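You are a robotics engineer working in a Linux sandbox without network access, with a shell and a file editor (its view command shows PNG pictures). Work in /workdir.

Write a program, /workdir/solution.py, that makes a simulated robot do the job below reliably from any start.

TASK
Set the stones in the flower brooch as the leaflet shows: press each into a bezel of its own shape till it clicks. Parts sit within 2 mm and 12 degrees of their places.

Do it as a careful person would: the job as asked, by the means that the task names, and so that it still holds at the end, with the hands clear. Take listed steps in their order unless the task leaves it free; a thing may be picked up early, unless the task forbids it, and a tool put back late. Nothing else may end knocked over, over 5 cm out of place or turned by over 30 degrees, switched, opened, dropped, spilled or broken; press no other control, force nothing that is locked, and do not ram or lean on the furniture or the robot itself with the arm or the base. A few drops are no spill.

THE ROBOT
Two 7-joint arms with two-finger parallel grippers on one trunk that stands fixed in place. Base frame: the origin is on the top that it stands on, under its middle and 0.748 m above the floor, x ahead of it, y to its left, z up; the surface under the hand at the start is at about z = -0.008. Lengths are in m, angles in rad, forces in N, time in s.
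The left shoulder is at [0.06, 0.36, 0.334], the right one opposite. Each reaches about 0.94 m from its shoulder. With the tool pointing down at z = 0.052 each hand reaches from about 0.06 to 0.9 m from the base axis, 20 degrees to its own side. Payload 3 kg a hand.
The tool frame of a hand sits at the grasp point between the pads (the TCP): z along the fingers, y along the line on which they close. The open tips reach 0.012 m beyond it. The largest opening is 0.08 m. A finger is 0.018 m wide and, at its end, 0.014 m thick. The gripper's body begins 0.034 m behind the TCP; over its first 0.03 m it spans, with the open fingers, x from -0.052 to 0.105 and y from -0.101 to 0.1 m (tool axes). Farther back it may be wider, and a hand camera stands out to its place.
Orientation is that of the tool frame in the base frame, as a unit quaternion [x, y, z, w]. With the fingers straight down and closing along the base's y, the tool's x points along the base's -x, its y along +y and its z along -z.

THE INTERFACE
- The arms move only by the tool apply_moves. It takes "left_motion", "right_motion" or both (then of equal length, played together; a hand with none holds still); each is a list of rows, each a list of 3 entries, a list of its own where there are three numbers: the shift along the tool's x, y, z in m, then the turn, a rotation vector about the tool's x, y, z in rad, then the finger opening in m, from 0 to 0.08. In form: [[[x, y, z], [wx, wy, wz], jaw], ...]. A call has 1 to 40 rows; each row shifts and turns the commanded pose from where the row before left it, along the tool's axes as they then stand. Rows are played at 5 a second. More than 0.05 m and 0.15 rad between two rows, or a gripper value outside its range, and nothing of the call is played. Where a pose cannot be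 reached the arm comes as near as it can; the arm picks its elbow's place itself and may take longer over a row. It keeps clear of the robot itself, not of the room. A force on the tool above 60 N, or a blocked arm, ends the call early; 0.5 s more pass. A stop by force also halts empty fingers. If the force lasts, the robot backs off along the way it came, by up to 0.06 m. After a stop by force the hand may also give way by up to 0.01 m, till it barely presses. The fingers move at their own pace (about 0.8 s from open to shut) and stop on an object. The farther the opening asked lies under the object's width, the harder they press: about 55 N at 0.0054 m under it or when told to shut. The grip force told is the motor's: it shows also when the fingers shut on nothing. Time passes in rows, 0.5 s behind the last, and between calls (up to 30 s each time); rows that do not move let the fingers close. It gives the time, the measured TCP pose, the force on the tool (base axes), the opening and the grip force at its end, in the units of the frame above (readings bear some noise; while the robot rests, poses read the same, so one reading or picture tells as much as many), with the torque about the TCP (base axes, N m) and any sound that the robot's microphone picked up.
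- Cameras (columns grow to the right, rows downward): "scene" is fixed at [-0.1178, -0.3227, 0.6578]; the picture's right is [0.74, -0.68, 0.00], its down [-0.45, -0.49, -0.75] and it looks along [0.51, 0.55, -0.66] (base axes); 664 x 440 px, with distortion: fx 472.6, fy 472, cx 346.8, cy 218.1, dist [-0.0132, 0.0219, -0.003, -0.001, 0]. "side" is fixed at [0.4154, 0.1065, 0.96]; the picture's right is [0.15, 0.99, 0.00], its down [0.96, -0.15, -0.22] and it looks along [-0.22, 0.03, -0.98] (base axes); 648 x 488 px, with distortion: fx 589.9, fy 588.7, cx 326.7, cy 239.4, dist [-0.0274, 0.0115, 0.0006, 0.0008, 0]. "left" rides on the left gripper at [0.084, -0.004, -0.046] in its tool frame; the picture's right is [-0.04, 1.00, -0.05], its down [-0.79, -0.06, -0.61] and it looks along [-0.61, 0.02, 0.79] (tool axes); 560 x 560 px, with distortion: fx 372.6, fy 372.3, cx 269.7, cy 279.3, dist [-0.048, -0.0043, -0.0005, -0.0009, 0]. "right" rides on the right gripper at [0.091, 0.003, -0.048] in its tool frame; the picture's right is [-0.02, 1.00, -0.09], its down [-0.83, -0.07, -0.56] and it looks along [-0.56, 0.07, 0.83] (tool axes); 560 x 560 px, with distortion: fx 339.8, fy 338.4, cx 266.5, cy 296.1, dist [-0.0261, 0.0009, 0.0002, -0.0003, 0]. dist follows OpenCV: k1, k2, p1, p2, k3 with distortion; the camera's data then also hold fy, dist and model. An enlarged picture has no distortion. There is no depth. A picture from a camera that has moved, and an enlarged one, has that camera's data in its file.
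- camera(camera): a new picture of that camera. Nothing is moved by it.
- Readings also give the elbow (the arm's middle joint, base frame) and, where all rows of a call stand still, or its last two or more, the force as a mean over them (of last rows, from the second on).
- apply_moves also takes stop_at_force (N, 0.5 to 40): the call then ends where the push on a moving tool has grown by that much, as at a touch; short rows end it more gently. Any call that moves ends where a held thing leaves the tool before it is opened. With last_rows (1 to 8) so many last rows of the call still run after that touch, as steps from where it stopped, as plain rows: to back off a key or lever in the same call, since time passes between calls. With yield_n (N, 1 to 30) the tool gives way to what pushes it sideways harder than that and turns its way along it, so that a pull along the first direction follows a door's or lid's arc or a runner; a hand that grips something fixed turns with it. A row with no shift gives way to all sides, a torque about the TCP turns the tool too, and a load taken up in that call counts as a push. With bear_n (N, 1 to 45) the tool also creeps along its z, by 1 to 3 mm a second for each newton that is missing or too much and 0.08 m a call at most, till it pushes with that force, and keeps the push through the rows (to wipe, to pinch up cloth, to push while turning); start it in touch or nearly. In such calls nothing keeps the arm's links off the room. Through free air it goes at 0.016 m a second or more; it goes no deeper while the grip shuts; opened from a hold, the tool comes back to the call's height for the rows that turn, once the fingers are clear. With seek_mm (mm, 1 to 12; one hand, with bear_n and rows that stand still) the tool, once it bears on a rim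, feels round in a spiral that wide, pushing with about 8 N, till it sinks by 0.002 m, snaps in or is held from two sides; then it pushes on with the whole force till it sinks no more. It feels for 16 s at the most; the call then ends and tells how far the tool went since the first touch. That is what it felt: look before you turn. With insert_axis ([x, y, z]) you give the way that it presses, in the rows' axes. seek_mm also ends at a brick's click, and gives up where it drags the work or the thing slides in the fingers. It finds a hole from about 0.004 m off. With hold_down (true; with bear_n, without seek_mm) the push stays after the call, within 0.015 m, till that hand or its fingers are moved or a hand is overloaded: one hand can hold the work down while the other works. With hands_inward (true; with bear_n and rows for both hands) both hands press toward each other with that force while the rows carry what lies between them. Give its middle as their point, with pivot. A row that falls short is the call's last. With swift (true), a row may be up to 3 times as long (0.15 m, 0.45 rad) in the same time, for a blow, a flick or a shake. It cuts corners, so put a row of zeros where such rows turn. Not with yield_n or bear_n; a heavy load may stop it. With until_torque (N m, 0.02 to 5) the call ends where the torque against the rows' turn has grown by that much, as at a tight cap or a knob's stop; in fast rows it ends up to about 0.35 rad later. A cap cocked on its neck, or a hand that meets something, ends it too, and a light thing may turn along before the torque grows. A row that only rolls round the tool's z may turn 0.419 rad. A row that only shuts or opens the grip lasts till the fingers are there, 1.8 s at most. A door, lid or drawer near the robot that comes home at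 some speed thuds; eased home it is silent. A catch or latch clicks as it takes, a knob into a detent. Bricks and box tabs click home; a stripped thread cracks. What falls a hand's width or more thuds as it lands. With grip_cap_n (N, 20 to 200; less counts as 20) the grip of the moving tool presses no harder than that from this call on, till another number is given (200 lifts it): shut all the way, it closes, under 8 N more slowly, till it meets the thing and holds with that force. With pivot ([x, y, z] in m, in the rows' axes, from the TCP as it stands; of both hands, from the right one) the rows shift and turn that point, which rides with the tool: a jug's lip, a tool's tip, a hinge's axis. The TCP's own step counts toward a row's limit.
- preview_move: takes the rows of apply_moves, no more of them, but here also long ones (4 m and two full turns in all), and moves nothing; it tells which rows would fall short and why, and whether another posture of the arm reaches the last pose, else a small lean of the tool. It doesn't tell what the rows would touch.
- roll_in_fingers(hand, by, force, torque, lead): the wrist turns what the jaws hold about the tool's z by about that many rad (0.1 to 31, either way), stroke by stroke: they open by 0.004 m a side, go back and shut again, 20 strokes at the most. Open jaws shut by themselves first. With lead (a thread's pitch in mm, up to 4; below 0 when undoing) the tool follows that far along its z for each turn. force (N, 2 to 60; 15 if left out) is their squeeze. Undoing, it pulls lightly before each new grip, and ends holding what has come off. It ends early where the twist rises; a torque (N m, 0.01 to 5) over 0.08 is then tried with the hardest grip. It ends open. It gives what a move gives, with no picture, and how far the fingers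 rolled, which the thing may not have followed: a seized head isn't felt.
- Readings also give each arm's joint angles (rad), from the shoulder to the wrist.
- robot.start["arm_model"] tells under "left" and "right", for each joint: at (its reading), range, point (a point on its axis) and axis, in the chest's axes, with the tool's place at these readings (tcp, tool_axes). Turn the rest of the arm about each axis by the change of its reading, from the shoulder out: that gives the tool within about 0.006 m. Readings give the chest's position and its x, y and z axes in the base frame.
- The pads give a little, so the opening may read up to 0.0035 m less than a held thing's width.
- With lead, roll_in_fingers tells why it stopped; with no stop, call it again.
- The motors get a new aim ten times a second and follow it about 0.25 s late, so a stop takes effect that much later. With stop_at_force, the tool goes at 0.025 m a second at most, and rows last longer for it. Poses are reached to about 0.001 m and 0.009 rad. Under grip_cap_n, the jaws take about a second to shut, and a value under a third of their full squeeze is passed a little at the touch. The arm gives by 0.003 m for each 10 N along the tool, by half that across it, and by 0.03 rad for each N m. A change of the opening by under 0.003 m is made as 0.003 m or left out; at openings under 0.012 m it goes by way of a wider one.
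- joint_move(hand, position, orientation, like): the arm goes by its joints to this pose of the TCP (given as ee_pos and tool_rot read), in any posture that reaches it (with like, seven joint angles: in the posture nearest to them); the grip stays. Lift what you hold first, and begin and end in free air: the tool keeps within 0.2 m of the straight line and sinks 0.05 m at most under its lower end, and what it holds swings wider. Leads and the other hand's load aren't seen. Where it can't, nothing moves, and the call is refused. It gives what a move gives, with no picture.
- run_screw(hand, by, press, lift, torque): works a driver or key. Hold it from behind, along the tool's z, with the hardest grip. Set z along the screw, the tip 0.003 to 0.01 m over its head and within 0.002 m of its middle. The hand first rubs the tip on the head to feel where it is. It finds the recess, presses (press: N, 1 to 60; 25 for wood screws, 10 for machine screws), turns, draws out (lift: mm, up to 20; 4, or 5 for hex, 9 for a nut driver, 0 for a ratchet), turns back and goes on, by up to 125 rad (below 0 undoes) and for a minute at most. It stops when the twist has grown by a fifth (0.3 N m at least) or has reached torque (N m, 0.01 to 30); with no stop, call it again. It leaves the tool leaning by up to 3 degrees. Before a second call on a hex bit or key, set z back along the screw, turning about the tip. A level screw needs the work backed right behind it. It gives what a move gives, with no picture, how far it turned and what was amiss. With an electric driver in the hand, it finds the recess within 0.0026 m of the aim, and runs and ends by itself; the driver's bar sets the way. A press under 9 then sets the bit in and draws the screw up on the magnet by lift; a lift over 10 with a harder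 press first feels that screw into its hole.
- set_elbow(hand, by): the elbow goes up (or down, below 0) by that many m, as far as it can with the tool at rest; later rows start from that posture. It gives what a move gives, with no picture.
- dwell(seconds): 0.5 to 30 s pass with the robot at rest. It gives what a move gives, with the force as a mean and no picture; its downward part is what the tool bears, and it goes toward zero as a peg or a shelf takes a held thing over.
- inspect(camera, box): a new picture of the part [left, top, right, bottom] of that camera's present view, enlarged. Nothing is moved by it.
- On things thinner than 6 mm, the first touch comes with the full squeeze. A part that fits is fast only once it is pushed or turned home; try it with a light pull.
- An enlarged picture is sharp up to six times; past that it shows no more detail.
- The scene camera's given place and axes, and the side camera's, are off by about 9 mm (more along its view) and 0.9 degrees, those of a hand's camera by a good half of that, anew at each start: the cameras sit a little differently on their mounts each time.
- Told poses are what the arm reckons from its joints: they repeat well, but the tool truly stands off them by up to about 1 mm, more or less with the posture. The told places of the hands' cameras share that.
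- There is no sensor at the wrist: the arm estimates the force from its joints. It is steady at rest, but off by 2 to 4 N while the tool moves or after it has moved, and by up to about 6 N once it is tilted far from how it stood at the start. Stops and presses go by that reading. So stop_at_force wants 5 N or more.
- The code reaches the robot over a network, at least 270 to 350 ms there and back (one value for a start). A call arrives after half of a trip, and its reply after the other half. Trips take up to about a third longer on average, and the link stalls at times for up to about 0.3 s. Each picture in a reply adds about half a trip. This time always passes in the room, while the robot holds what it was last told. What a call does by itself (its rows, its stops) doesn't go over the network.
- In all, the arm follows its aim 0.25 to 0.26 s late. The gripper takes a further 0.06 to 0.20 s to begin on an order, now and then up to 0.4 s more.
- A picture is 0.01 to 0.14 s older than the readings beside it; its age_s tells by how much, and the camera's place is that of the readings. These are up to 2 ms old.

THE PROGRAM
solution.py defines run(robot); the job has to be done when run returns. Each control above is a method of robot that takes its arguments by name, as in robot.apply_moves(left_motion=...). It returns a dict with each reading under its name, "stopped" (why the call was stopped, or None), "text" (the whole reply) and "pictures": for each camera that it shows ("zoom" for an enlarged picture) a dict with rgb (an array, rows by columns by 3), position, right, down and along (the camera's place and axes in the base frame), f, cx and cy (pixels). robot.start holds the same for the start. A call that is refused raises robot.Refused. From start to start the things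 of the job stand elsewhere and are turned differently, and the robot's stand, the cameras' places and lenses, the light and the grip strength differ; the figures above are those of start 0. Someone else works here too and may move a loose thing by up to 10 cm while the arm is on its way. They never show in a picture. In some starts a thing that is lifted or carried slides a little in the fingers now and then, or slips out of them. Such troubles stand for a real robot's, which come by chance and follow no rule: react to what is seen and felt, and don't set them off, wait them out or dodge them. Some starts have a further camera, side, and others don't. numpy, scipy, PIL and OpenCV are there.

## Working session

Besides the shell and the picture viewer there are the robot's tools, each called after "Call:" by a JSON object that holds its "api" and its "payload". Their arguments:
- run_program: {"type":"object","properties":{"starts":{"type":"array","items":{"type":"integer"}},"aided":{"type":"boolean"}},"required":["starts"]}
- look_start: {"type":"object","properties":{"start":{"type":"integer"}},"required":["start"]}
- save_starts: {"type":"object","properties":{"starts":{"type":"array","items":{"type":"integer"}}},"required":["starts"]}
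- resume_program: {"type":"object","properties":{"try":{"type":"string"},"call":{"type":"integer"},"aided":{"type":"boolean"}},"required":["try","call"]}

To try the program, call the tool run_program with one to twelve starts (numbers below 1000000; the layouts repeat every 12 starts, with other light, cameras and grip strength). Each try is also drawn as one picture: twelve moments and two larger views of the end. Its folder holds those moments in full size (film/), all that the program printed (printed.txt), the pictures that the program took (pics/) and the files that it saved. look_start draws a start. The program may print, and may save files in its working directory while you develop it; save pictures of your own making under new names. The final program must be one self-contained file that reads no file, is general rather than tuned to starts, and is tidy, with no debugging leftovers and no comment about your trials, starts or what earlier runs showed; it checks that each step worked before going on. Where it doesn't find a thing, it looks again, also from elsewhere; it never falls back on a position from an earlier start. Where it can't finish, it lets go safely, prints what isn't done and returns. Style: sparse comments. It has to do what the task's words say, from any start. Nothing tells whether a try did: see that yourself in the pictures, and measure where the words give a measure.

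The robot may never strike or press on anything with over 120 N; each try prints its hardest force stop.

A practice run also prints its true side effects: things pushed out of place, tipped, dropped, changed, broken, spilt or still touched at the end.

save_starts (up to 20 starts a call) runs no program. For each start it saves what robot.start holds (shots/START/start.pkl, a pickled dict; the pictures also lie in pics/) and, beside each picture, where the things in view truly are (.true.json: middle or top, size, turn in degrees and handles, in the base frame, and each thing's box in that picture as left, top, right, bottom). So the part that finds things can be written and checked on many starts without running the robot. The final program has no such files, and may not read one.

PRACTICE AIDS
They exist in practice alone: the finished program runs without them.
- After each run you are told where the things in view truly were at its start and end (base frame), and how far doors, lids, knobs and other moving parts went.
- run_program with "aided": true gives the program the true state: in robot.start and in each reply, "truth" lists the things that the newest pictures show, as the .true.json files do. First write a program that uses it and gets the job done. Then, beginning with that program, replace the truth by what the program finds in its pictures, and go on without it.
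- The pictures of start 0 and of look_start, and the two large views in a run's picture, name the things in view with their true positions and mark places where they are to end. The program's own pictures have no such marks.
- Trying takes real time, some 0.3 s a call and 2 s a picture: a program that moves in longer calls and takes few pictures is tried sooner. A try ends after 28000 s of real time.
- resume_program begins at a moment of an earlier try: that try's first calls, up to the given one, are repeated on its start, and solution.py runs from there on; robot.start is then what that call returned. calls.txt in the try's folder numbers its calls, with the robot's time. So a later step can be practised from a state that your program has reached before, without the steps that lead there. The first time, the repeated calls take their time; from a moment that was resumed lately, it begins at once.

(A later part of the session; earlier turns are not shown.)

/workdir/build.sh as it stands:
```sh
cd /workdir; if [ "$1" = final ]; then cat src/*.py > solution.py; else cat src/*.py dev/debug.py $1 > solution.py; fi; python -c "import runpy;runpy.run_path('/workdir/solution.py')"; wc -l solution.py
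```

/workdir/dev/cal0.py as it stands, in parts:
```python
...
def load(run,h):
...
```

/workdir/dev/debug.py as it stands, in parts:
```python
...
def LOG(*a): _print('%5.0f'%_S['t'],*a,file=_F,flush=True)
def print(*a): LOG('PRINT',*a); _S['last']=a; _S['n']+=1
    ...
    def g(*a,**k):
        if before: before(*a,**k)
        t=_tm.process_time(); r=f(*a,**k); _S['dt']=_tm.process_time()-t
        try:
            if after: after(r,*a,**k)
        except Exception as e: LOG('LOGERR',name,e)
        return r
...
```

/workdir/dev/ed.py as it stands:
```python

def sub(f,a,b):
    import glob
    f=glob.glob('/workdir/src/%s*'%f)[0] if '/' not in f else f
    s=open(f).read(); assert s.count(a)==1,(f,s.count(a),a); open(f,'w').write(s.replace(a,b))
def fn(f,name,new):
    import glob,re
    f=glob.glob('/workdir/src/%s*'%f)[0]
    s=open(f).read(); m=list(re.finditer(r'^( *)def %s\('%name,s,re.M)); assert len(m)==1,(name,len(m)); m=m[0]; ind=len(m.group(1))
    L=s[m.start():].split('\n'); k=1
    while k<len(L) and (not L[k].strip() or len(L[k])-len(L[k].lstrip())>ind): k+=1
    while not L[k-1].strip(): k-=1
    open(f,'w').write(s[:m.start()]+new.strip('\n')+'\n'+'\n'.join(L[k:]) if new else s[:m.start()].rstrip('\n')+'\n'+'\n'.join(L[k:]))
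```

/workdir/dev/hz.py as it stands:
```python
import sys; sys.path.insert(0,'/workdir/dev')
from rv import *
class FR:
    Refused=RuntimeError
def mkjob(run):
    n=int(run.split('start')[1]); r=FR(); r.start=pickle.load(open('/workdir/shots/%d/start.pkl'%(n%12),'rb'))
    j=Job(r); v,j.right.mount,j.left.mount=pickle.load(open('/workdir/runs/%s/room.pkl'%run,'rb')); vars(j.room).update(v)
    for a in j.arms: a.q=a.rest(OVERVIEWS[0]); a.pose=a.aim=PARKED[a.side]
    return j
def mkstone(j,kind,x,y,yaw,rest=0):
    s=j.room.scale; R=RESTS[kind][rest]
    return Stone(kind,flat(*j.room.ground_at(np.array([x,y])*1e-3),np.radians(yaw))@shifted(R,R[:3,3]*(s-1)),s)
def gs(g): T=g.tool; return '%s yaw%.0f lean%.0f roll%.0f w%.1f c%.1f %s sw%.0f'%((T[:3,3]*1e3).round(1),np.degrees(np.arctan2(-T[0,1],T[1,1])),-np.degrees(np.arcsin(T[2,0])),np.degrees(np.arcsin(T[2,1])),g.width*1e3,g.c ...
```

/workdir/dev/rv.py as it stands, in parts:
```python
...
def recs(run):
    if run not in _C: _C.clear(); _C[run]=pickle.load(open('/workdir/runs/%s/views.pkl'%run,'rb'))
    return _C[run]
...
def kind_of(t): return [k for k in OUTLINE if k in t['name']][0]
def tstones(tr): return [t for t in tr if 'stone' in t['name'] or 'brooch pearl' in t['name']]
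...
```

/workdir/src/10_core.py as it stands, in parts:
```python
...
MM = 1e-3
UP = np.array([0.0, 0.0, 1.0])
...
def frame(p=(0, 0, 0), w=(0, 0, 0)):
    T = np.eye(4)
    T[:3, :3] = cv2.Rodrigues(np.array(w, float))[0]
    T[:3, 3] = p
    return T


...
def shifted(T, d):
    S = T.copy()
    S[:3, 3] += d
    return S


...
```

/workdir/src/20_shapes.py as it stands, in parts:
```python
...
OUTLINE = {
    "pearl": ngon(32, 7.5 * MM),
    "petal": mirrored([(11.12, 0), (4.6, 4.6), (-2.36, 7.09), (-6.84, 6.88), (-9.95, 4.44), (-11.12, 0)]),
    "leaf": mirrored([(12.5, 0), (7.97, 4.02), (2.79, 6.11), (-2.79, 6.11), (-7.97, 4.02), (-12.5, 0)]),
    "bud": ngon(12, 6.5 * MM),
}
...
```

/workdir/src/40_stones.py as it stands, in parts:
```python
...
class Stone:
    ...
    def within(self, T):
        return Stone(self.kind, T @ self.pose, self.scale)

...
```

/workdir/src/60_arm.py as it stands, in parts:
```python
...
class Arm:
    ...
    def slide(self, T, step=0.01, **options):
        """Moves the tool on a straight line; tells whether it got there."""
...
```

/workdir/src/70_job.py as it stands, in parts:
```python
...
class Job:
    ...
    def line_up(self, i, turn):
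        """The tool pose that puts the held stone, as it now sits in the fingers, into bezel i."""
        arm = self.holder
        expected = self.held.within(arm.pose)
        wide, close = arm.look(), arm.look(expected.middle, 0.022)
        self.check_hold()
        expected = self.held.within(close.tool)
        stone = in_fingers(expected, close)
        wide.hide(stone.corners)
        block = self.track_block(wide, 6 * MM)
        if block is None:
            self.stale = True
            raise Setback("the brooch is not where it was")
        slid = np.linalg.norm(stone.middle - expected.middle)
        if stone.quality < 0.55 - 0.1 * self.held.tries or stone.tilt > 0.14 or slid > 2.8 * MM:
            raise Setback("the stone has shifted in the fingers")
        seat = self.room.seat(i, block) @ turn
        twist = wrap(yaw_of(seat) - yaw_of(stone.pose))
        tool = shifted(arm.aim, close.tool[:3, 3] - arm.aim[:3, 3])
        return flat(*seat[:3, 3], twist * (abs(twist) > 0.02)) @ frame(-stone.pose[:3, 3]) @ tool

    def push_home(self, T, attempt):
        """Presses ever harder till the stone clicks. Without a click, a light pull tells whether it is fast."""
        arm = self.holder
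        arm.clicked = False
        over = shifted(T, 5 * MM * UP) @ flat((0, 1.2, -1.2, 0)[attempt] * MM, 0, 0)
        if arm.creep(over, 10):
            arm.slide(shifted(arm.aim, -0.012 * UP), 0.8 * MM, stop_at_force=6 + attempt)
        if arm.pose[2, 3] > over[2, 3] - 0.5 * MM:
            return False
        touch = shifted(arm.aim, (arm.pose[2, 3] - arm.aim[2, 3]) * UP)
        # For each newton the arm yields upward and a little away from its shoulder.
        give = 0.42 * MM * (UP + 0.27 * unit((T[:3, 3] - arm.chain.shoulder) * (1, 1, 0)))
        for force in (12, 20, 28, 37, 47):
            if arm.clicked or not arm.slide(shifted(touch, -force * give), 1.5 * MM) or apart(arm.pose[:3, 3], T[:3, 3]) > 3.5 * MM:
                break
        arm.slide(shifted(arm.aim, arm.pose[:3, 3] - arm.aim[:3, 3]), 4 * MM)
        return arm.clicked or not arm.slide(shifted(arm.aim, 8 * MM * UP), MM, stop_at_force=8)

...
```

```bash
cd /workdir && cat > tmp/t6.py <<'EOF'
exec(open('dev/hz.py').read())
R=recs('029_start82')
for n in (111,118,119,124,len(R)-1):
    print(n,R[n]['by'],[(kind_of(t),t['centre'],t['tilt']) for t in tstones(R[n]['truth']) if t['centre'][2]>.02])
print([t for t in R[-1]['truth'] if 'leaf stone' in t['name']][0])
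EOF
python tmp/t6.py; grep -c "PUSH True" runs/01[4-9]_*/log.txt runs/020_*/log.txt | awk -F: '{s+=$2} END{print s}'; grep "PUSH True" runs/01[4-9]_*/log.txt runs/020_*/log.txt | grep -v snap | cut -c1-330
```

```text
111 line_up [('petal', [0.323, 0.342, 0.026], 0), ('petal', [0.368, 0.332, 0.026], 0), ('petal', [0.325, 0.314, 0.026], 0), ('petal', [0.349, 0.353, 0.026], 0), ('petal', [0.353, 0.307, 0.026], 0), ('leaf', [0.348, 0.274, 0.039], 0), ('pearl', [0.343, 0.33, 0.027], 0)]
118 line_up [('petal', [0.324, 0.342, 0.026], 0), ('petal', [0.369, 0.331, 0.026], 0), ('petal', [0.326, 0.313, 0.026], 0), ('petal', [0.35, 0.353, 0.026], 0), ('petal', [0.354, 0.306, 0.026], 0), ('leaf', [0.315, 0.282, 0.038], 1), ('leaf', [0.348, 0.273, 0.027], 0), ('pearl', [0.344, 0.329, 0.027], 0)]
119 line_up [('petal', [0.324, 0.342, 0.026], 0), ('petal', [0.369, 0.331, 0.026], 0), ('petal', [0.326, 0.313, 0.026], 0), ('petal', [0.35, 0.353, 0.026], 0), ('petal', [0.354, 0.306, 0.026], 0), ('leaf', [0.315, 0.282, 0.038], 1), ('leaf', [0.348, 0.273, 0.027], 0), ('pearl', [0.344, 0.329, 0.027], 0)]
124 line_up [('petal', [0.323, 0.342, 0.026], 0), ('petal', [0.368, 0.331, 0.026], 0), ('petal', [0.325, 0.314, 0.026], 0), ('petal', [0.35, 0.353, 0.026], 0), ('petal', [0.353, 0.307, 0.026], 0), ('leaf', [0.315, 0.282, 0.026], 0), ('leaf', [0.348, 0.273, 0.027], 0), ('bud', [0.338, 0.251, 0.039], 0), ('pearl', [0.344, 0.329, 0.027], 0)]
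132 line_up [('petal', [0.324, 0.342, 0.026], 0), ('petal', [0.368, 0.33, 0.026], 0), ('petal', [0.325, 0.313, 0.026], 0), ('petal', [0.35, 0.352, 0.026], 0), ('petal', [0.353, 0.306, 0.026], 0), ('leaf', [0.314, 0.282, 0.026], 0), ('leaf', [0.347, 0.273, 0.027], 0), ('bud', [0.313, 0.258, 0.038], 0), ('bud', [0.337, 0.251, 0.026], 0), ('pearl', [0.344, 0.329, 0.027], 0)]
{'name': 'green leaf stone', 'centre': [0.314, 0.282, 0.026], 'size': [0.024, 0.012, 0.01], 'yaw': 26.0, 'tilt': 0, 'foot_top_z': [0.02, 0.031]}
219
runs/014_start10/log.txt:  112 PUSH True end-T [-0.   0.5  0.7] F [-5.  -9.6 21.4] q [ 1.04  1.03  0.2   1.25 -0.22  0.88 -1.35]
runs/014_start10/log.txt:  151 PUSH True end-T [-0.5  0.2  1.1] F [-1.5 -1.5  0.8] q [ 1.14  0.94  0.07  1.41 -0.09  0.8   0.55]
runs/014_start10/log.txt:  188 PUSH True end-T [ 0.5 -0.3  1.2] F [-1.4 -1.6  1. ] q [ 1.11  0.95  0.06  1.39 -0.07  0.81 -0.77]
runs/014_start10/log.txt:  229 PUSH True end-T [ 0.3 -0.2  0.3] F [ 0.5  1.7 -1.1] q [ 0.04  0.2   0.01  2.94 -0.14  0.   -2.88]
runs/014_start10/log.txt:  277 PUSH True end-T [0.2 1.3 1. ] F [-3.2 -6.2 19.5] q [ 1.06  1.19  0.23  0.96 -0.25  1.01 -3.19]
runs/014_start10/log.txt:  354 PUSH True end-T [0.3 1.6 0.4] F [-3.9 -7.1 19.8] q [ 1.21  1.04  0.01  1.21 -0.01  0.89  1.79]
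runs/014_start10/log.txt:  394 PUSH True end-T [0.5 1.4 0.5] F [-3.  -5.  21.1] q [ 1.04  0.87  0.12  1.56 -0.14  0.72 -0.97]
runs/014_start10/log.txt:  442 PUSH True end-T [-1.  -0.5  0.2] F [0.9 0.5 1.2] q [-0.37  0.44  0.92  2.79  1.77 -0.36 -0.83]
runs/014_start10/log.txt:  491 PUSH True end-T [ 0.2  0.3 -0. ] F [-0.1  0.4  0.9] q [ 1.31  0.29 -0.62  2.85  1.27  0.18  1.03]
runs/014_start10/log.txt:  590 PUSH True end-T [-0.3  0.6  0.6] F [ 0.4 -0.5  1.7] q [ 1.14  0.79  0.04  1.7  -0.06  0.66 -0.89]
runs/014_start3/log.txt:  114 PUSH True end-T [-0.1 -0.2  0.4] F [-1.2  0.7  1.3] q [ 1.29  0.47 -0.15  2.31  0.19  0.37  1.07]
runs/014_start3/log.txt:  152 PUSH True end-T [0.5 0.6 0.4] F [1.2 0.4 0.4] q [ 0.95  0.48  0.19  2.3  -0.23  0.38 -1.41]
runs/014_start3/log.txt:  187 PUSH True end-T [0.2 0.1 0.8] F [-0.4  0.1  0.2] q [ 0.98  0.51  0.07  2.24 -0.08  0.4  -2.25]
runs/014_start3/log.txt:  225 PUSH True end-T [0.3 0.4 0.6] F [-0.5 -0.6  1.1] q [ 1.05  0.42  0.06  2.41 -0.07  0.32  0.33]
runs/014_start3/log.txt:  304 PUSH True end-T [0.7 0.  0.7] F [-1.1 -0.4  0.4] q [ 0.87  0.45  0.15  2.36 -0.2   0.35 -0.91]
runs/014_start3/log.txt:  384 PUSH True end-T [0.1 0.3 0.4] F [-0.7  0.6  0.9] q [ 1.05  0.52  0.07  2.2  -0.08  0.41 -0.29]
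runs/014_start3/log.txt:  421 PUSH True end-T [ 0.  -0.3  0.6] F [-0.9  0.9 -0.2] q [ 1.04  0.39 -0.01  2.46  0.01  0.29 -1.33]
runs/014_start3/log.txt:  499 PUSH True end-T [0.3 0.2 0.5] F [-1.3  1.   0.9] q [ 1.04  0.37  0.04  2.51 -0.06  0.26  0.54]
runs/014_start3/log.txt:  537 PUSH True end-T [1.  0.5 0.8] F [-0.5  0.4  1.4] q [ 0.96  0.35  0.04  2.54 -0.05  0.25 -0.17]
runs/014_start3/log.txt:  582 PUSH True end-T [-0.   0.7  0.5] F [-0.4 -0.4  2.5] q [ 1.05  0.34  0.01  2.58  0.01  0.23 -1.2 ]
runs/014_start4/log.txt:  144 PUSH True end-T [0.5 0.4 0.7] F [0.8 0.1 0.4] q [ 1.09  0.58  0.01  2.11 -0.01  0.46  0.46]
runs/014_start4/log.txt:  240 PUSH True end-T [ 0.2  0.4 -1.4] F [-0.6  0.7  1.3] q [ 1.    0.53  0.1   2.22 -0.14  0.4   0.42]
runs/014_start4/log.txt:  279 PUSH True end-T [ 0.   0.2 -1.7] F [-0.7  0.5  1.8] q [ 0.96  0.56  0.08  2.17 -0.12  0.43 -0.92]
runs/014_start4/log.txt:  360 PUSH True end-T [ 0.5  0.8 -1. ] F [-2.2 -8.3 20.7] q [ 1.01  0.65  0.1   1.99 -0.13  0.51 -0.23]
runs/014_start4/log.txt:  511 PUSH True end-T [-0.7  1.  -1.3] F [2.4 1.9 1.3] q [1.15 0.58 0.01 2.11 0.01 0.45 1.6 ]
runs/014_start4/log.txt: 1073 PUSH True end-T [ 1.1  1.2 -1.1] F [-2.3 -5.5 22.5] q [ 0.87  0.63  0.17  2.02 -0.22  0.5  -2.11]
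runs/014_start6/log.txt:  118 PUSH True end-T [0.1 0.4 0.6] F [ -3.  -12.   22.7] q [ 1.16  0.87  0.04  1.54 -0.04  0.73  0.73]
runs/014_start6/log.txt:  214 PUSH True end-T [ 0.7  0.7 -0.6] F [ -4.7 -14.1  32.9] q [ 1.15  0.93  0.01  1.43 -0.01  0.78  0.89]
runs/014_start6/log.txt:  254 PUSH True end-T [0.1 0.3 0.6] F [ 0.6 -2.   0.6] q [ 1.12  0.8   0.09  1.69 -0.1   0.65  0.36]
runs/014_start6/log.txt:  317 PUSH True end-T [ 0.5  1.4 -1.1] F [ -5.1 -13.4  29.8] q [ 1.15  0.96  0.08  1.39 -0.09  0.79 -0.28]
runs/014_start6/log.txt:  363 PUSH True end-T [0.7 0.9 0.8] F [-3.4 -8.  21.2] q [ 1.2   0.87  0.04  1.54 -0.04  0.73  1.62]
runs/014_start6/log.txt:  536 PUSH True end-T [ 0.8  0.5 -0.9] F [ -5.1 -15.6  33. ] q [ 1.06  0.84  0.11  1.62 -0.13  0.69 -0.93]
runs/014_start6/log.txt:  611 PUSH True end-T [ 0.8  1.2 -0.3] F [-3.9 -7.5 21.6] q [ 0.95  0.77  0.2   1.76 -0.23  0.64 -1.13]
runs/014_start6/log.txt:  660 PUSH True end-T [ 0.5  1.2 -0.9] F [ -3.5 -13.5  32.4] q [ 1.11  0.73  0.08  1.81 -0.11  0.59  0.6 ]
runs/014_start6/log.txt:  777 PUSH True end-T [-0.3  0.6  0. ] F [ 1.3 -0.6  1.9] q [ 1.12  0.69  0.05  1.9  -0.06  0.56 -0.06]
runs/014_start6/log.txt:  833 PUSH True end-T [ 1.4  1.2 -1.2] F [ -3.4 -13.2  32.6] q [ 1.1   0.71  0.03  1.86 -0.04  0.56  0.41]
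runs/014_start7/log.txt:  108 PUSH True end-T [ 0.5 -0.   1.1] F [0.3 0.2 0.8] q [ 1.04  0.45  0.07  2.36 -0.08  0.33 -0.66]
runs/014_start7/log.txt:  150 PUSH True end-T [-0.4  0.8  0.7] F [-1.8 -1.7  3.6] q [ 1.12  0.48 -0.03  2.29  0.03  0.37  0.75]
runs/014_start7/log.txt:  194 PUSH True end-T [0.3 0.7 0.4] F [ 0.1 -0.5  2.5] q [ 0.83  0.44  0.2   2.4  -0.25  0.32 -0.95]
runs/014_start7/log.txt:  324 PUSH True end-T [-0.1  0.7  0.3] F [ 0.6 -0.2  3.4] q [ 0.96  0.41  0.14  2.45 -0.2   0.29  0.34]
runs/014_start7/log.txt:  361 PUSH True end-T [ 0.1 -0.   0.6] F [-0.1  1.1  3.5] q [ 0.94  0.5   0.17  2.26 -0.23  0.39 -0.26]
runs/014_start7/log.txt:  578 PUSH True end-T [-0.4  0.2  1.8] F [-3.   0.9  0.8] q [ 1.32  0.45 -0.12  2.37  0.17  0.34  1.38]
runs/014_start7/log.txt:  615 PUSH True end-T [-0.2  0.4  0.9] F [ 0.1  1.  -1.1] q [ 1.05  0.36  0.04  2.53 -0.06  0.24  0.46]
runs/014_start7/log.txt:  651 PUSH True end-T [0.2 0.1 0.7] F [-0.8 -0.9  6.2] q [ 0.88  0.39  0.13  2.48 -0.18  0.28 -1.26]
runs/014_start7/log.txt:  688 PUSH True end-T [-0.3  0.5  0.3] F [-0.2  1.6  0.5] q [ 0.96  0.35  0.04  2.55 -0.07  0.24  0.29]
runs/014_start7/log.txt:  732 PUSH True end-T [-0.2 -0.3  0.8] F [-0.4 -1.3  8.3] q [ 1.    0.34  0.06  2.6  -0.07  0.21 -1.24]
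runs/014_start9/log.txt:  112 PUSH True end-T [0.1 0.3 0.5] F [1.3 0.4 3.3] q [1.07 0.53 0.01 2.19 0.01 0.41 0.15]
runs/014_start9/log.txt:  181 PUSH True end-T [-0.2  0.5  0.4] F [0.9 0.4 1.7] q [ 1.08  0.54  0.05  2.17 -0.05  0.44 -1.53]
runs/014_start9/log.txt:  250 PUSH True end-T [ 0.  -0.2  1. ] F [-1.1  0.   2.4] q [ 0.94  0.51  0.08  2.23 -0.1   0.41 -0.97]
runs/014_start9/log.txt:  321 PUSH True end-T [-0.3 -0.1  0.9] F [-0.9 -0.3  2.2] q [ 0.95  0.49  0.13  2.28 -0.16  0.39  0.41]
runs/014_start9/log.txt:  397 PUSH True end-T [0.4 0.9 1.4] F [-0.4  1.2  1.9] q [ 0.86  0.59  0.16  2.08 -0.2   0.48 -2.14]
runs/014_start9/log.txt:  478 PUSH True end-T [-0.   0.3  0.6] F [-1.8 -0.1  2.2] q [ 0.99  0.6   0.1   2.06 -0.12  0.49 -0.26]
runs/014_start9/log.txt:  623 PUSH True end-T [0.3 0.5 1. ] F [-0.3 -0.2  2.7] q [ 1.03  0.43  0.04  2.38 -0.04  0.33 -2.6 ]
runs/014_start9/log.txt:  699 PUSH True end-T [0.  0.2 1.1] F [-0.7 -0.4  2.3] q [ 0.97  0.46  0.03  2.33 -0.04  0.36 -1.27]
runs/014_start9/log.txt:  736 PUSH True end-T [-0.3  0.1  0.6] F [-1.6  1.2  3. ] q [ 0.92  0.4   0.1   2.46 -0.15  0.29 -1.07]
runs/014_start9/log.txt:  776 PUSH True end-T [0.  0.8 0.8] F [-2.  -1.5  6.1] q [ 0.75  0.43  0.2   2.41 -0.26  0.32 -2.61]
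```

```bash
cd /workdir && cat > tmp/t7.py <<'EOF'
import re,glob,numpy as np,pickle
exec(open('dev/hz.py').read())
rows=[]
num=lambda s:np.array(s.split(),float)
for f in sorted(glob.glob('runs/02[1-9]_*/log.txt')+glob.glob('runs/03[01]_*/log.txt')):
    try: v=pickle.load(open(f.replace('log.txt','room.pkl'),'rb'))[0]
    except Exception as e: continue
    d=[];short=0
    for l in open(f):
        if 'GRASP (' in l: side=l.split("'")[1]
        if 'PICKED' in l: short=num(re.search(r'short \[(.*?)\]',l)[1])[2]
        if 'in_fingers' in l: d.append(num(re.search(r'd\(tool\) \[(.*?)\]',l)[1])[2]); kind=l.split()[4]
        if 'PUSH True' in l:
            st=[(num(a),num(b)) for a,b in re.findall(r'\[([^\]]*)\]\[([^\]]*)\]',l)]
            n=len(re.findall(r'\]\[',l.split('snap')[0]))-1 if 'snap' in l else 4
            rows.append((f[5:-8],l[:5],kind,side,round(v['scale'],3),round(sum(d[-2:]),1),short,st[n][1][2],round(st[n-1][1][2]-st[n][1][2],1),st[n][0][2],'snap' in l,round(5.55-1.7-2.5*v['scale']+sum(d[-2:])+short+st[n][1][2],2)))
rows.sort(key=lambda r:r[-1])
for r in rows[:14]: print(r)
print([r for r in rows if not r[-2]])
for k in OUTLINE: print(k,np.percentile([r[-1] for r in rows if r[2]==k],[0,5,25,50,75,95,100]),'sink',np.percentile([r[8] for r in rows if r[2]==k],[0,5,25,50,75,95,100]))
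print('F',np.percentile([r[9] for r in rows],[0,5,50,95,100]))
EOF
python tmp/t7.py
```

```text
('029_start82', '  603', 'bud', 'right', np.float64(0.97), np.float64(-0.4), np.float64(-0.2), np.float64(-0.3), np.float64(1.2), np.float64(13.0), True, np.float64(0.53))
('029_start82', '  486', 'leaf', 'right', np.float64(0.97), np.float64(-1.4), np.float64(-0.3), np.float64(0.9), np.float64(1.0), np.float64(19.0), False, np.float64(0.63))
('027_start68', '  407', 'leaf', 'right', np.float64(0.981), np.float64(-0.4), np.float64(-0.7), np.float64(0.4), np.float64(0.6), np.float64(15.0), True, np.float64(0.7))
('030_start155', '  151', 'pearl', 'right', np.float64(1.087), np.float64(-0.3), np.float64(-0.3), np.float64(0.2), np.float64(4.9), np.float64(1.0), True, np.float64(0.73))
('029_start78', '  601', 'bud', 'right', np.float64(0.99), np.float64(-0.2), np.float64(-0.5), np.float64(0.1), np.float64(1.1), np.float64(14.0), True, np.float64(0.77))
('027_start64', '  521', 'leaf', 'right', np.float64(1.048), np.float64(-0.2), np.float64(-0.3), np.float64(0.1), np.float64(0.8), np.float64(14.0), True, np.float64(0.83))
('028_start83', '  309', 'pearl', 'right', np.float64(1.085), np.float64(-0.3), np.float64(-0.3), np.float64(0.3), np.float64(1.1), np.float64(19.0), True, np.float64(0.84))
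('031_start131', '  479', 'petal', 'right', np.float64(1.084), np.float64(-0.2), np.float64(-0.2), np.float64(0.1), np.float64(1.1), np.float64(9.0), True, np.float64(0.84))
('031_start167', '  262', 'petal', 'right', np.float64(1.084), np.float64(0.1), np.float64(-0.2), np.float64(-0.2), np.float64(1.2), np.float64(16.0), True, np.float64(0.84))
('021_start11', '  505', 'leaf', 'right', np.float64(1.086), np.float64(-0.2), np.float64(-0.4), np.float64(0.4), np.float64(0.9), np.float64(17.0), True, np.float64(0.93))
('027_start65', '  852', 'bud', 'right', np.float64(0.967), np.float64(0.2), np.float64(-1.0), np.float64(0.3), np.float64(0.9), np.float64(12.0), True, np.float64(0.93))
('029_start107', '  118', 'pearl', 'right', np.float64(1.085), np.float64(-0.1), np.float64(-0.7), np.float64(0.6), np.float64(1.1), np.float64(13.0), True, np.float64(0.94))
('031_start167', '  801', 'bud', 'right', np.float64(1.084), np.float64(0.4), np.float64(-0.1), np.float64(-0.5), np.float64(0.8), np.float64(17.0), True, np.float64(0.94))
('026_start51', '  495', 'leaf', 'right', np.float64(1.04), np.float64(0.0), np.float64(-0.4), np.float64(0.1), np.float64(0.8), np.float64(18.0), True, np.float64(0.95))
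[('029_start82', '  486', 'leaf', 'right', np.float64(0.97), np.float64(-1.4), np.float64(-0.3), np.float64(0.9), np.float64(1.0), np.float64(19.0), False, np.float64(0.63))]
pearl [0.73 0.97 1.25 1.62 2.11 2.54 2.8 ] sink [0.6  0.7  0.9  1.   1.2  4.33 4.9 ]
petal [0.84 1.34 1.74 2.12 2.4  2.77 3.13] sink [0.6  0.8  0.9  1.1  1.2  4.33 6.2 ]
leaf [0.63 0.98 1.49 1.84 2.21 2.57 3.46] sink [0.6  0.8  0.9  1.   1.2  4.16 5.  ]
bud [0.53 1.03 1.44 1.84 2.14 2.69 3.35] sink [0.6  0.72 0.9  1.1  1.2  4.8  5.4 ]
F [-1.    1.   16.   19.15 23.  ]
```

```bash
cd /workdir && cat > tmp/e.py <<'EOF'
exec(open('dev/ed.py').read())
sub('70','Without a click, a light pull tells whether it is fast.','Without a click, it is fast only if it withstands three light pulls.')
sub('70','return arm.clicked or not arm.slide(shifted(arm.aim, 8 * MM * UP), MM, stop_at_force=8)',
 'return arm.clicked or not any(arm.slide(shifted(arm.aim, 8 * MM * UP), MM, stop_at_force=8) for _ in range(3))')
EOF
grep -c "three light pulls" src/70_job.py || python tmp/e.py
cat > dev/inj.py <<'EOF'

_pick=Job.pick
def _pick2(j,arm,stone,g):
    n=len(j.room.seated); d={1:1.4,2:2.0,3:2.7}.get(n,0)
    if g.square and d and n not in _S.setdefault('done',[]):
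        _S['done'].append(n); LOG('INJECT deep',d); g=g._replace(tool=shifted(g.tool,-d*MM*UP))
        _pick(j,arm,stone,g); t=j.held.tries; j.held=j.held.within(frame((0,0,.6*d*MM))); j.held.tries=t
    else: _pick(j,arm,stone,g)
Job.pick=_pick2
_nt=Arm.note
def _nt2(arm,o):
    r=_nt(arm,o)
    if len(arm.room.seated) in (4,6,9) and not _S.get('deaf%d'%len(arm.room.seated)): arm.clicked=False
    return r
Arm.note=_nt2
EOF
sh build.sh dev/inj.py
```

```text
0
1833 solution.py
```

Call:
{"api": "run_program", "payload": {"starts": [2], "aided": true}}

```text
start 2: the program ran to its end; ended at 2398 s after 1861 calls; force stops 0; side effects: none; picture: runs/033_start2/film.png
truly, at the start (base frame, m): blue petal stone middle [0.23, 0.081, 0.012], turned 5.0 degrees; blue petal stone middle [0.365, 0.25, 0.012], turned -140.0 degrees; blue petal stone middle [0.396, 0.046, 0.012], turned 40.0 degrees; blue petal stone middle [0.173, 0.034, 0.0], turned 23.0 degrees; blue petal stone middle [0.403, 0.24, 0.012], turned 159.0 degrees; green leaf stone middle [0.078, 0.103, 0.0], turned -107.0 degrees; green leaf stone middle [0.37, 0.164, 0.012], turned -169.0 degrees; pink bud stone middle [0.065, 0.209, 0.0], turned 35.0 degrees; pink bud stone middle [0.163, 0.188, 0.0], turned -154.0 degrees; brooch pearl middle [0.33, 0.387, 0.001], turned 2.0 degrees; leaflet middle [0.632, 0.162, 0.125], turned -85.0 degrees; leaflet middle [0.656, -0.285, 0.125], turned -78.0 degrees; pink tiara crystal middle [0.393, -0.138, 0.011], turned -38.0 degrees; green tiara crystal middle [0.403, -0.184, 0.011], turned -58.0 degrees; round tiara pearl middle [0.361, -0.194, 0.012], turned -78.0 degrees; round tiara pearl middle [0.31, -0.16, 0.012], turned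 -78.0 degrees
truly, at the end (base frame, m): blue petal stone middle [0.277, -0.024, 0.012], turned -100.0 degrees; blue petal stone middle [0.381, 0.134, 0.023], turned -106.0 degrees; blue petal stone middle [0.382, 0.087, 0.024], turned 109.0 degrees; blue petal stone middle [0.354, 0.095, 0.027], turned 37.0 degrees; blue petal stone middle [0.398, 0.111, 0.021], turned -178.0 degrees; green leaf stone middle [0.078, 0.103, 0.0], turned -107.0 degrees; green leaf stone middle [0.374, 0.165, 0.012], turned -169.0 degrees; pink bud stone middle [0.065, 0.209, 0.0], turned 35.0 degrees; pink bud stone middle [0.163, 0.188, 0.0], turned -154.0 degrees; brooch pearl middle [0.374, 0.11, 0.026], turned 57.0 degrees; leaflet middle [0.656, -0.285, 0.125], turned -78.0 degrees; purple cloth middle [0.433, 0.727, 0.018], its own corners [[0.423, 0.737, -0.005], [0.403, 0.629, 0.007], [0.395, 0.681, 0.051], [0.497, 0.846, -0.005]], 26% lying open; green tiara crystal middle [0.403, -0.184, 0.011], turned -58.0 degrees; round tiara pearl middle [0.361, -0.194, 0.012], turned -78.0 degrees; pink tiara crystal middle [0.393, -0.138, 0.011], turned -38.0 degrees; blue project board middle [0.367, -0.312, 0.004], turned -78.0 degrees
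('not set: petal, petal, leaf, leaf, bud, bud',) prints 19 views 1069 cpu 549
```

```bash
cd /workdir && grep -E "INJECT|PUSH|PRINT|  !|PICKED|SETDOWN" runs/033_start2/log.txt | sed 's/  */ /g; s/\[ /[/g' | cut -c1-360 | head -50; grep -E "  block" runs/033_start2/log.txt | sed -n 1,30p | cut -c1-100
```

```text
 122 PICKED w 0.0122 short [0.7 0. 0.2] q [1.08 1.23 0.31 0.82 -0.32 1.13 1.32]
 137 PUSH True [0 0 1][0.3 -0.4 5. ] [0 0 1][0.1 0.5 5.1] [-1 0 2][0.4 0.9 2.1]! [0 0 11][0.2 0.4 1.9] [0 0 16][-0.1 -0.2 0.9] snap [0 1 2][-0.6 -0.7 0.9]
 148 INJECT deep 1.4
 163 PICKED w 0.0126 short [0. 0. 0.2] q [1.03 0.77 0.09 1.64 -0.09 0.73 0.46]
 176 PUSH True [0 0 1][0.6 0.4 5. ] [0 0 1][-0.2 0.3 4.8] [0 0 1][0.2 0.4 1.6]! [1 -1 11][-0.4 0.2 1.5] [1 0 14][-0.5 -0. 0. ] snap [2 2 3][-0.2 -0.4 0.6]
 186 INJECT deep 2.0
 200 PICKED w 0.0127 short [-0.4 0. -0.6] q [0.8 0.41 0.07 2.31 -0.07 0.41 0.22]
 200 PRINT petal: no bezel is in reach
 200 SETDOWN [270. -28.5 21.9] yaw40 lean-2 roll0 petal [272.6 -26.3 11.9] yaw40 tilt2 q0.00
 231 PICKED w 0.0126 short [-0.1 0. 0.4] q [0.93 0.19 0.07 2.73 -0.08 0.23 0.38]
 243 PUSH True [0 0 1][0.1 -0.1 5.1] [0 -1 1][0.2 0.2 2.1]! [0 -1 11][-0.5 0.6 1.8] [2 -2 17][-0.4 -0.2 0.8] snap [2 0 0][-0.9 -0.3 0.9]
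 255 INJECT deep 2.7
 270 PICKED w 0.0127 short [0.3 0. 0.6] q [0.98 0.22 0.27 2.68 -0.24 0.26 -2.07]
 291 PUSH False [1 1 0][-0.1 -0.2 3.9] [0 1 0][-0. 0.2 5.6] [0 -1 1][-0.7 0.7 0.6]! [-1 -1 11][-0.7 0.4 0.4] [-2 -2 17][-0.7 0.5 0.3] [-4 -2 24][-0.7 0.6 0.2] [-4 -3 32][-0.7 0.6 0.2] [-5 -4 41][-0.7 0.7 0.1] [-1 0 3][-0.5 0.8 0.5] [0 -1 0][0.6 0.4 7.8]
 310 PUSH False [0 -1 -1][0.2 -0.3 4.8] [-1 0 0][1.2 -0.1 5.1] [-1 1 2][1.6 0.2 1. ]! [-1 1 11][1.7 -0.2 0.8] [0 0 18][1.8 0.2 0.7] [-2 -1 24][1.8 0.2 0.6] [-2 -1 32][1.9 0.3 0.6] [-3 -3 41][1.9 0.4 0.5] [0 0 3][1.9 0.4 0.9] [-1 0 0][1.6 -0.3 8.7]
 329 PUSH False [0 -1 1][-0.6 -0.1 5.2] [0 0 1][-1.9 0.5 5.4] [0 1 0][-1.4 1.1 1. ]! [-1 0 11][-1. 0.6 0.8] [0 -1 17][-0.9 0.9 0.7] [-2 -2 26][-0.9 1. 0.6] [-1 -1 32][-1. 1. 0.4] [-3 -2 41][-1. 1. 0.3] [0 1 4][-0.7 0.6 0.7] [0 1 1][-0.2 0.3 8.1]
 348 PUSH False [0 0 1][-0.4 -0.4 5.2] [0 2 1][0.5 -0.4 5.6] [0 2 1][0.4 1.1 0.9]! [0 1 11][0.3 0.6 0.7] [-1 0 17][0.3 0.7 0.6] [0 0 23][0.4 0.8 0.5] [-2 -1 32][0.5 0.9 0.4] [-2 -1 40][0.5 0.9 0.4] [-1 0 3][1.1 0.1 1.1] [0 1 1][1.1 -0.4 8.2]
 348 PRINT petal: the stone did not click into its bezel
 348 SETDOWN [272.8 -23.3 22.4] yaw140 lean0 roll0 petal [275.6 -25.7 11.6] yaw-40 tilt0 q0.00
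 407 PICKED w 0.0126 short [0.1 0. -0.9] q [0.9 0.8 0.17 1.6 -0.18 0.76 -1.62]
 420 PUSH True [0 1 1][0. 0.3 5.8] [0 0 1][-0.2 0.3 4.7] [0 1 1][-0.3 0.2 2.1]! [-1 0 12][0.6 0.4 2. ] [0 0 17][0.2 0.2 0.7] snap [0 0 4][0.4 0.3 0.8]
 447 PICKED w 0.0126 short [-0.5 0. 0.4] q [0.92 0.19 0.07 2.72 -0.06 0.24 -1.4 ]
 466 PUSH False [-1 0 1][-0. -0.3 4.9] [1 1 1][0.1 0.4 1.6]! [1 1 11][-0.2 0.2 1.3] [-1 0 17][-0.2 0.2 0.4] snap [0 1 22][-0.2 0.2 0.4] [-2 0 30][-0.1 0.3 0.3] [-2 -1 39][-0.1 0.3 0.2] [0 0 1][-0.3 -0. 0.4] [1 0 0][-0. -0. 7.6]
 486 PUSH False [0 1 1][1.2 0.4 5. ] [0 1 1][1.1 -0.9 4.5] [0 1 1][0.8 -0.3 1. ]! [-1 0 12][0.9 -0.5 0.9] [-2 0 19][0.9 -0.5 0.9] [-2 0 24][0.8 -0.5 0.9] [-3 -1 33][0.8 -0.5 0.8] [-3 -2 41][0.8 -0.4 0.8] [-2 0 2][1.1 -0.5 0.9] [0 0 1][1.4 -0.5 8.6]
 505 PUSH False [1 0 0][-1.5 0.2 5.1] [0 0 1][-1. 0.6 5.1] [0 0 1][-0.5 0.8 0.8]! [0 -1 12][-0.5 0.8 0.7] [-1 -1 18][-0.5 0.8 0.6] [0 -3 25][-0.5 0.8 0.6] [-2 -4 34][-0.5 0.8 0.6] [-2 -5 42][-0.5 0.9 0.5] [0 -1 4][0.2 0.7 1. ] [0 1 0][0.2 0.5 7.9]
 524 PUSH False [0 0 0][-0.3 0.1 4.8] [0 1 2][0.4 0.1 0.6]! [0 0 13][0.5 -0.3 0.5] [-2 -1 20][0.5 -0.1 0.5] [-1 0 25][0.5 -0.1 0.5] [-3 -1 34][0.6 0. 0.4] [-2 -2 42][0.6 0. 0.4] [0 0 3][0.7 0.1 0.6] [1 -1 0][0.3 -0.4 8.4]
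 524 PRINT petal: the stone did not click into its bezel
 524 SETDOWN [274.2 -23.3 23.3] yaw140 lean0 roll0 petal [276.4 -25.1 11.6] yaw-40 tilt0 q0.00
 531 ! right F-stop None F [1.1 0. -0.2] at [274.7 -23.4 29.6] w 0.0126
 596 PICKED w 0.0126 short [0.1 0. 0.2] q [0.82 0.22 0.04 2.67 -0.04 0.27 0.99]
 618 PUSH False [0 0 2][-0.2 -0.4 5.8] [-1 0 3][-0.1 -0.5 5.7] [0 0 2][0.1 -0.2 2.1]! [0 -1 11][0.3 -0.3 1.8] [0 0 16][0.3 -0.1 1.7] [-1 -1 22][0.3 0. 1.6] [-1 -1 30][0.3 0. 1.5] [-1 -4 39][0.3 0.2 1.4] [0 0 4][0.1 0.5 1.7] [0 1 1][-0.3 -0.1 8.6]
 619 PRINT petal: the stone has shifted in the fingers
 619 SETDOWN [379.8 -20.5 23.1] yaw-0 lean0 roll0 petal [376.4 -20.5 11.6] yaw-180 tilt0 q0.00
 627 ! right F-stop None F [1.2 0.5 1. ] at [379.8 -20.2 25.8] w 0.0126
 657 PICKED w 0.0126 short [-0.5 0. -0.4] q [0.7 0.32 0.1 2.49 -0.12 0.35 0.9 ]
 678 PUSH False [1 0 2][0.5 0.3 6. ] [0 0 3][-0.5 -0.1 5.3] [1 0 2][-0.3 0.5 3.5]! [1 1 9][-0.5 -0.4 2.8] [1 1 14][-0.3 -0.3 1.9] pop [0 3 19][-0.2 -0.5 1.4] snap [0 0 27][-0.3 -0.7 1.3] [0 0 35][-0.2 -0.6 1.3] [0 -1 8][-0.2 -1.1 2.6] pop [0 0 1][0.2 -1.6 9.2]
 685 PUSH False [1 2 1][-0.4 -0.4 5. ] [1 1 1][0. -1.9 4.9] [0 1 2][0.2 -1.1 4.6]!
 703 PUSH False [0 0 1][-0.1 1.9 5.1] [0 0 1][0.2 0.8 5.5] [0 -1 1][0.3 2. 3.6]! [1 0 11][-0.3 1.5 3.2] [0 0 16][-0.1 2. 2.9] [0 0 22][-0. 1.9 2.8] [0 -1 30][0.2 2. 2.7] [0 -1 37][0.5 2.1 2.6] [0 0 3][0.2 1.4 2.7] [0 2 1][0.1 1.3 10. ]
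 704 PRINT petal: the stone has shifted in the fingers
 704 SETDOWN [379.7 -20.6 22.5] yaw-0 lean0 roll0 petal [376.8 -20.6 11.6] yaw-180 tilt0 q0.00
 742 PICKED w 0.0126 short [0.1 0. 0.1] q [0.73 0.31 0.07 2.5 -0.08 0.33 0.91]
 763 PUSH False [1 0 2][-0.5 -0.5 5.3] [0 1 2][0.6 -0.2 5.5] [1 0 3][1. 0.7 4.4]! [1 0 12][0.5 0.1 2.9] [1 0 17][0.5 0.3 2.4] [0 1 21][0.5 -0.1 1.5] snap [0 -2 29][0.6 0.1 1.3] [0 -2 37][0.7 0.4 1.2] [1 1 6][0.3 -0.1 1.5] [2 0 0][-0. -0.3 7.8]
 782 PUSH False [0 1 0][-0. -1.2 5.4] [0 1 0][0.1 -1.2 5.3] [0 2 2][0.7 -0.4 1.9]! [1 -1 11][0.7 -0.5 1.6] [1 -1 16][0.7 -0.4 1.6] [0 -2 22][0.7 -0.3 1.5] [0 -2 30][0.7 -0.2 1.5] [0 -2 38][0.6 -0.1 1.5] [2 1 2][0.6 -0.2 2. ] [0 0 1][0.5 -0.5 9.2]
 801 PUSH False [0 0 -1][-0.1 0.5 5.2] [1 0 -1][-0.4 1.7 4.7] [0 0 0][0.1 2.3 1.6]! [0 0 12][-0.1 1.8 1.3] [1 1 17][0. 1.8 1.2] [-1 0 23][0.1 1.9 1.2] [0 0 31][0.2 2. 1.1] [0 0 38][0.1 2. 0.9] [1 -1 3][0.2 1.5 1.3] [1 1 0][-0.1 1.1 8.5]
 820 PUSH False [1 1 -1][-0.1 -0.4 4.6] [1 0 0][0.4 0.8 4.5] [2 0 0][0.2 1.3 1.8]! [0 0 10][0.1 0.5 1.6] [1 0 16][0.1 0.7 1.6] [-1 0 22][0.2 0.8 1.5] [-1 -1 29][0.2 1. 1.4] [-1 -1 37][0.3 1.2 1.3] [0 0 2][0.2 0.7 1.7] [1 0 -1][-0.1 0.3 8.8]
 820 PRINT petal: the stone did not click into its bezel
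 820 SETDOWN [380.3 -20.4 23. ] yaw-0 lean0 roll0 petal [376.8 -20.4 11.6] yaw-180 tilt0 q0.00
 828 ! right F-stop None F [1.3 1. 1.4] at [380.8 -21.3 26.4] w 0.0126
 923 PICKED w 0.0126 short [-0.5 0. 0.3] q [1.08 0.33 0.1 2.48 -0.1 0.34 -1.96]
 944 PUSH False [0 0 1][-0.3 0.5 4.6] [0 2 2][1.1 -0.6 4.7] [0 0 2][0.9 1. -1.5]! [0 -1 12][0.6 0.2 -1.5] [-1 -1 18][0.6 0.2 -1.5] [-1 -2 26][0.8 0.4 -1.5] [-1 -2 34][0.9 0.4 -1.6] [-3 -4 43][0.9 0.4 -1.6] [0 0 2][1.3 -0.6 -1.7] [1 0 0][1. -0.8 6.5]
```

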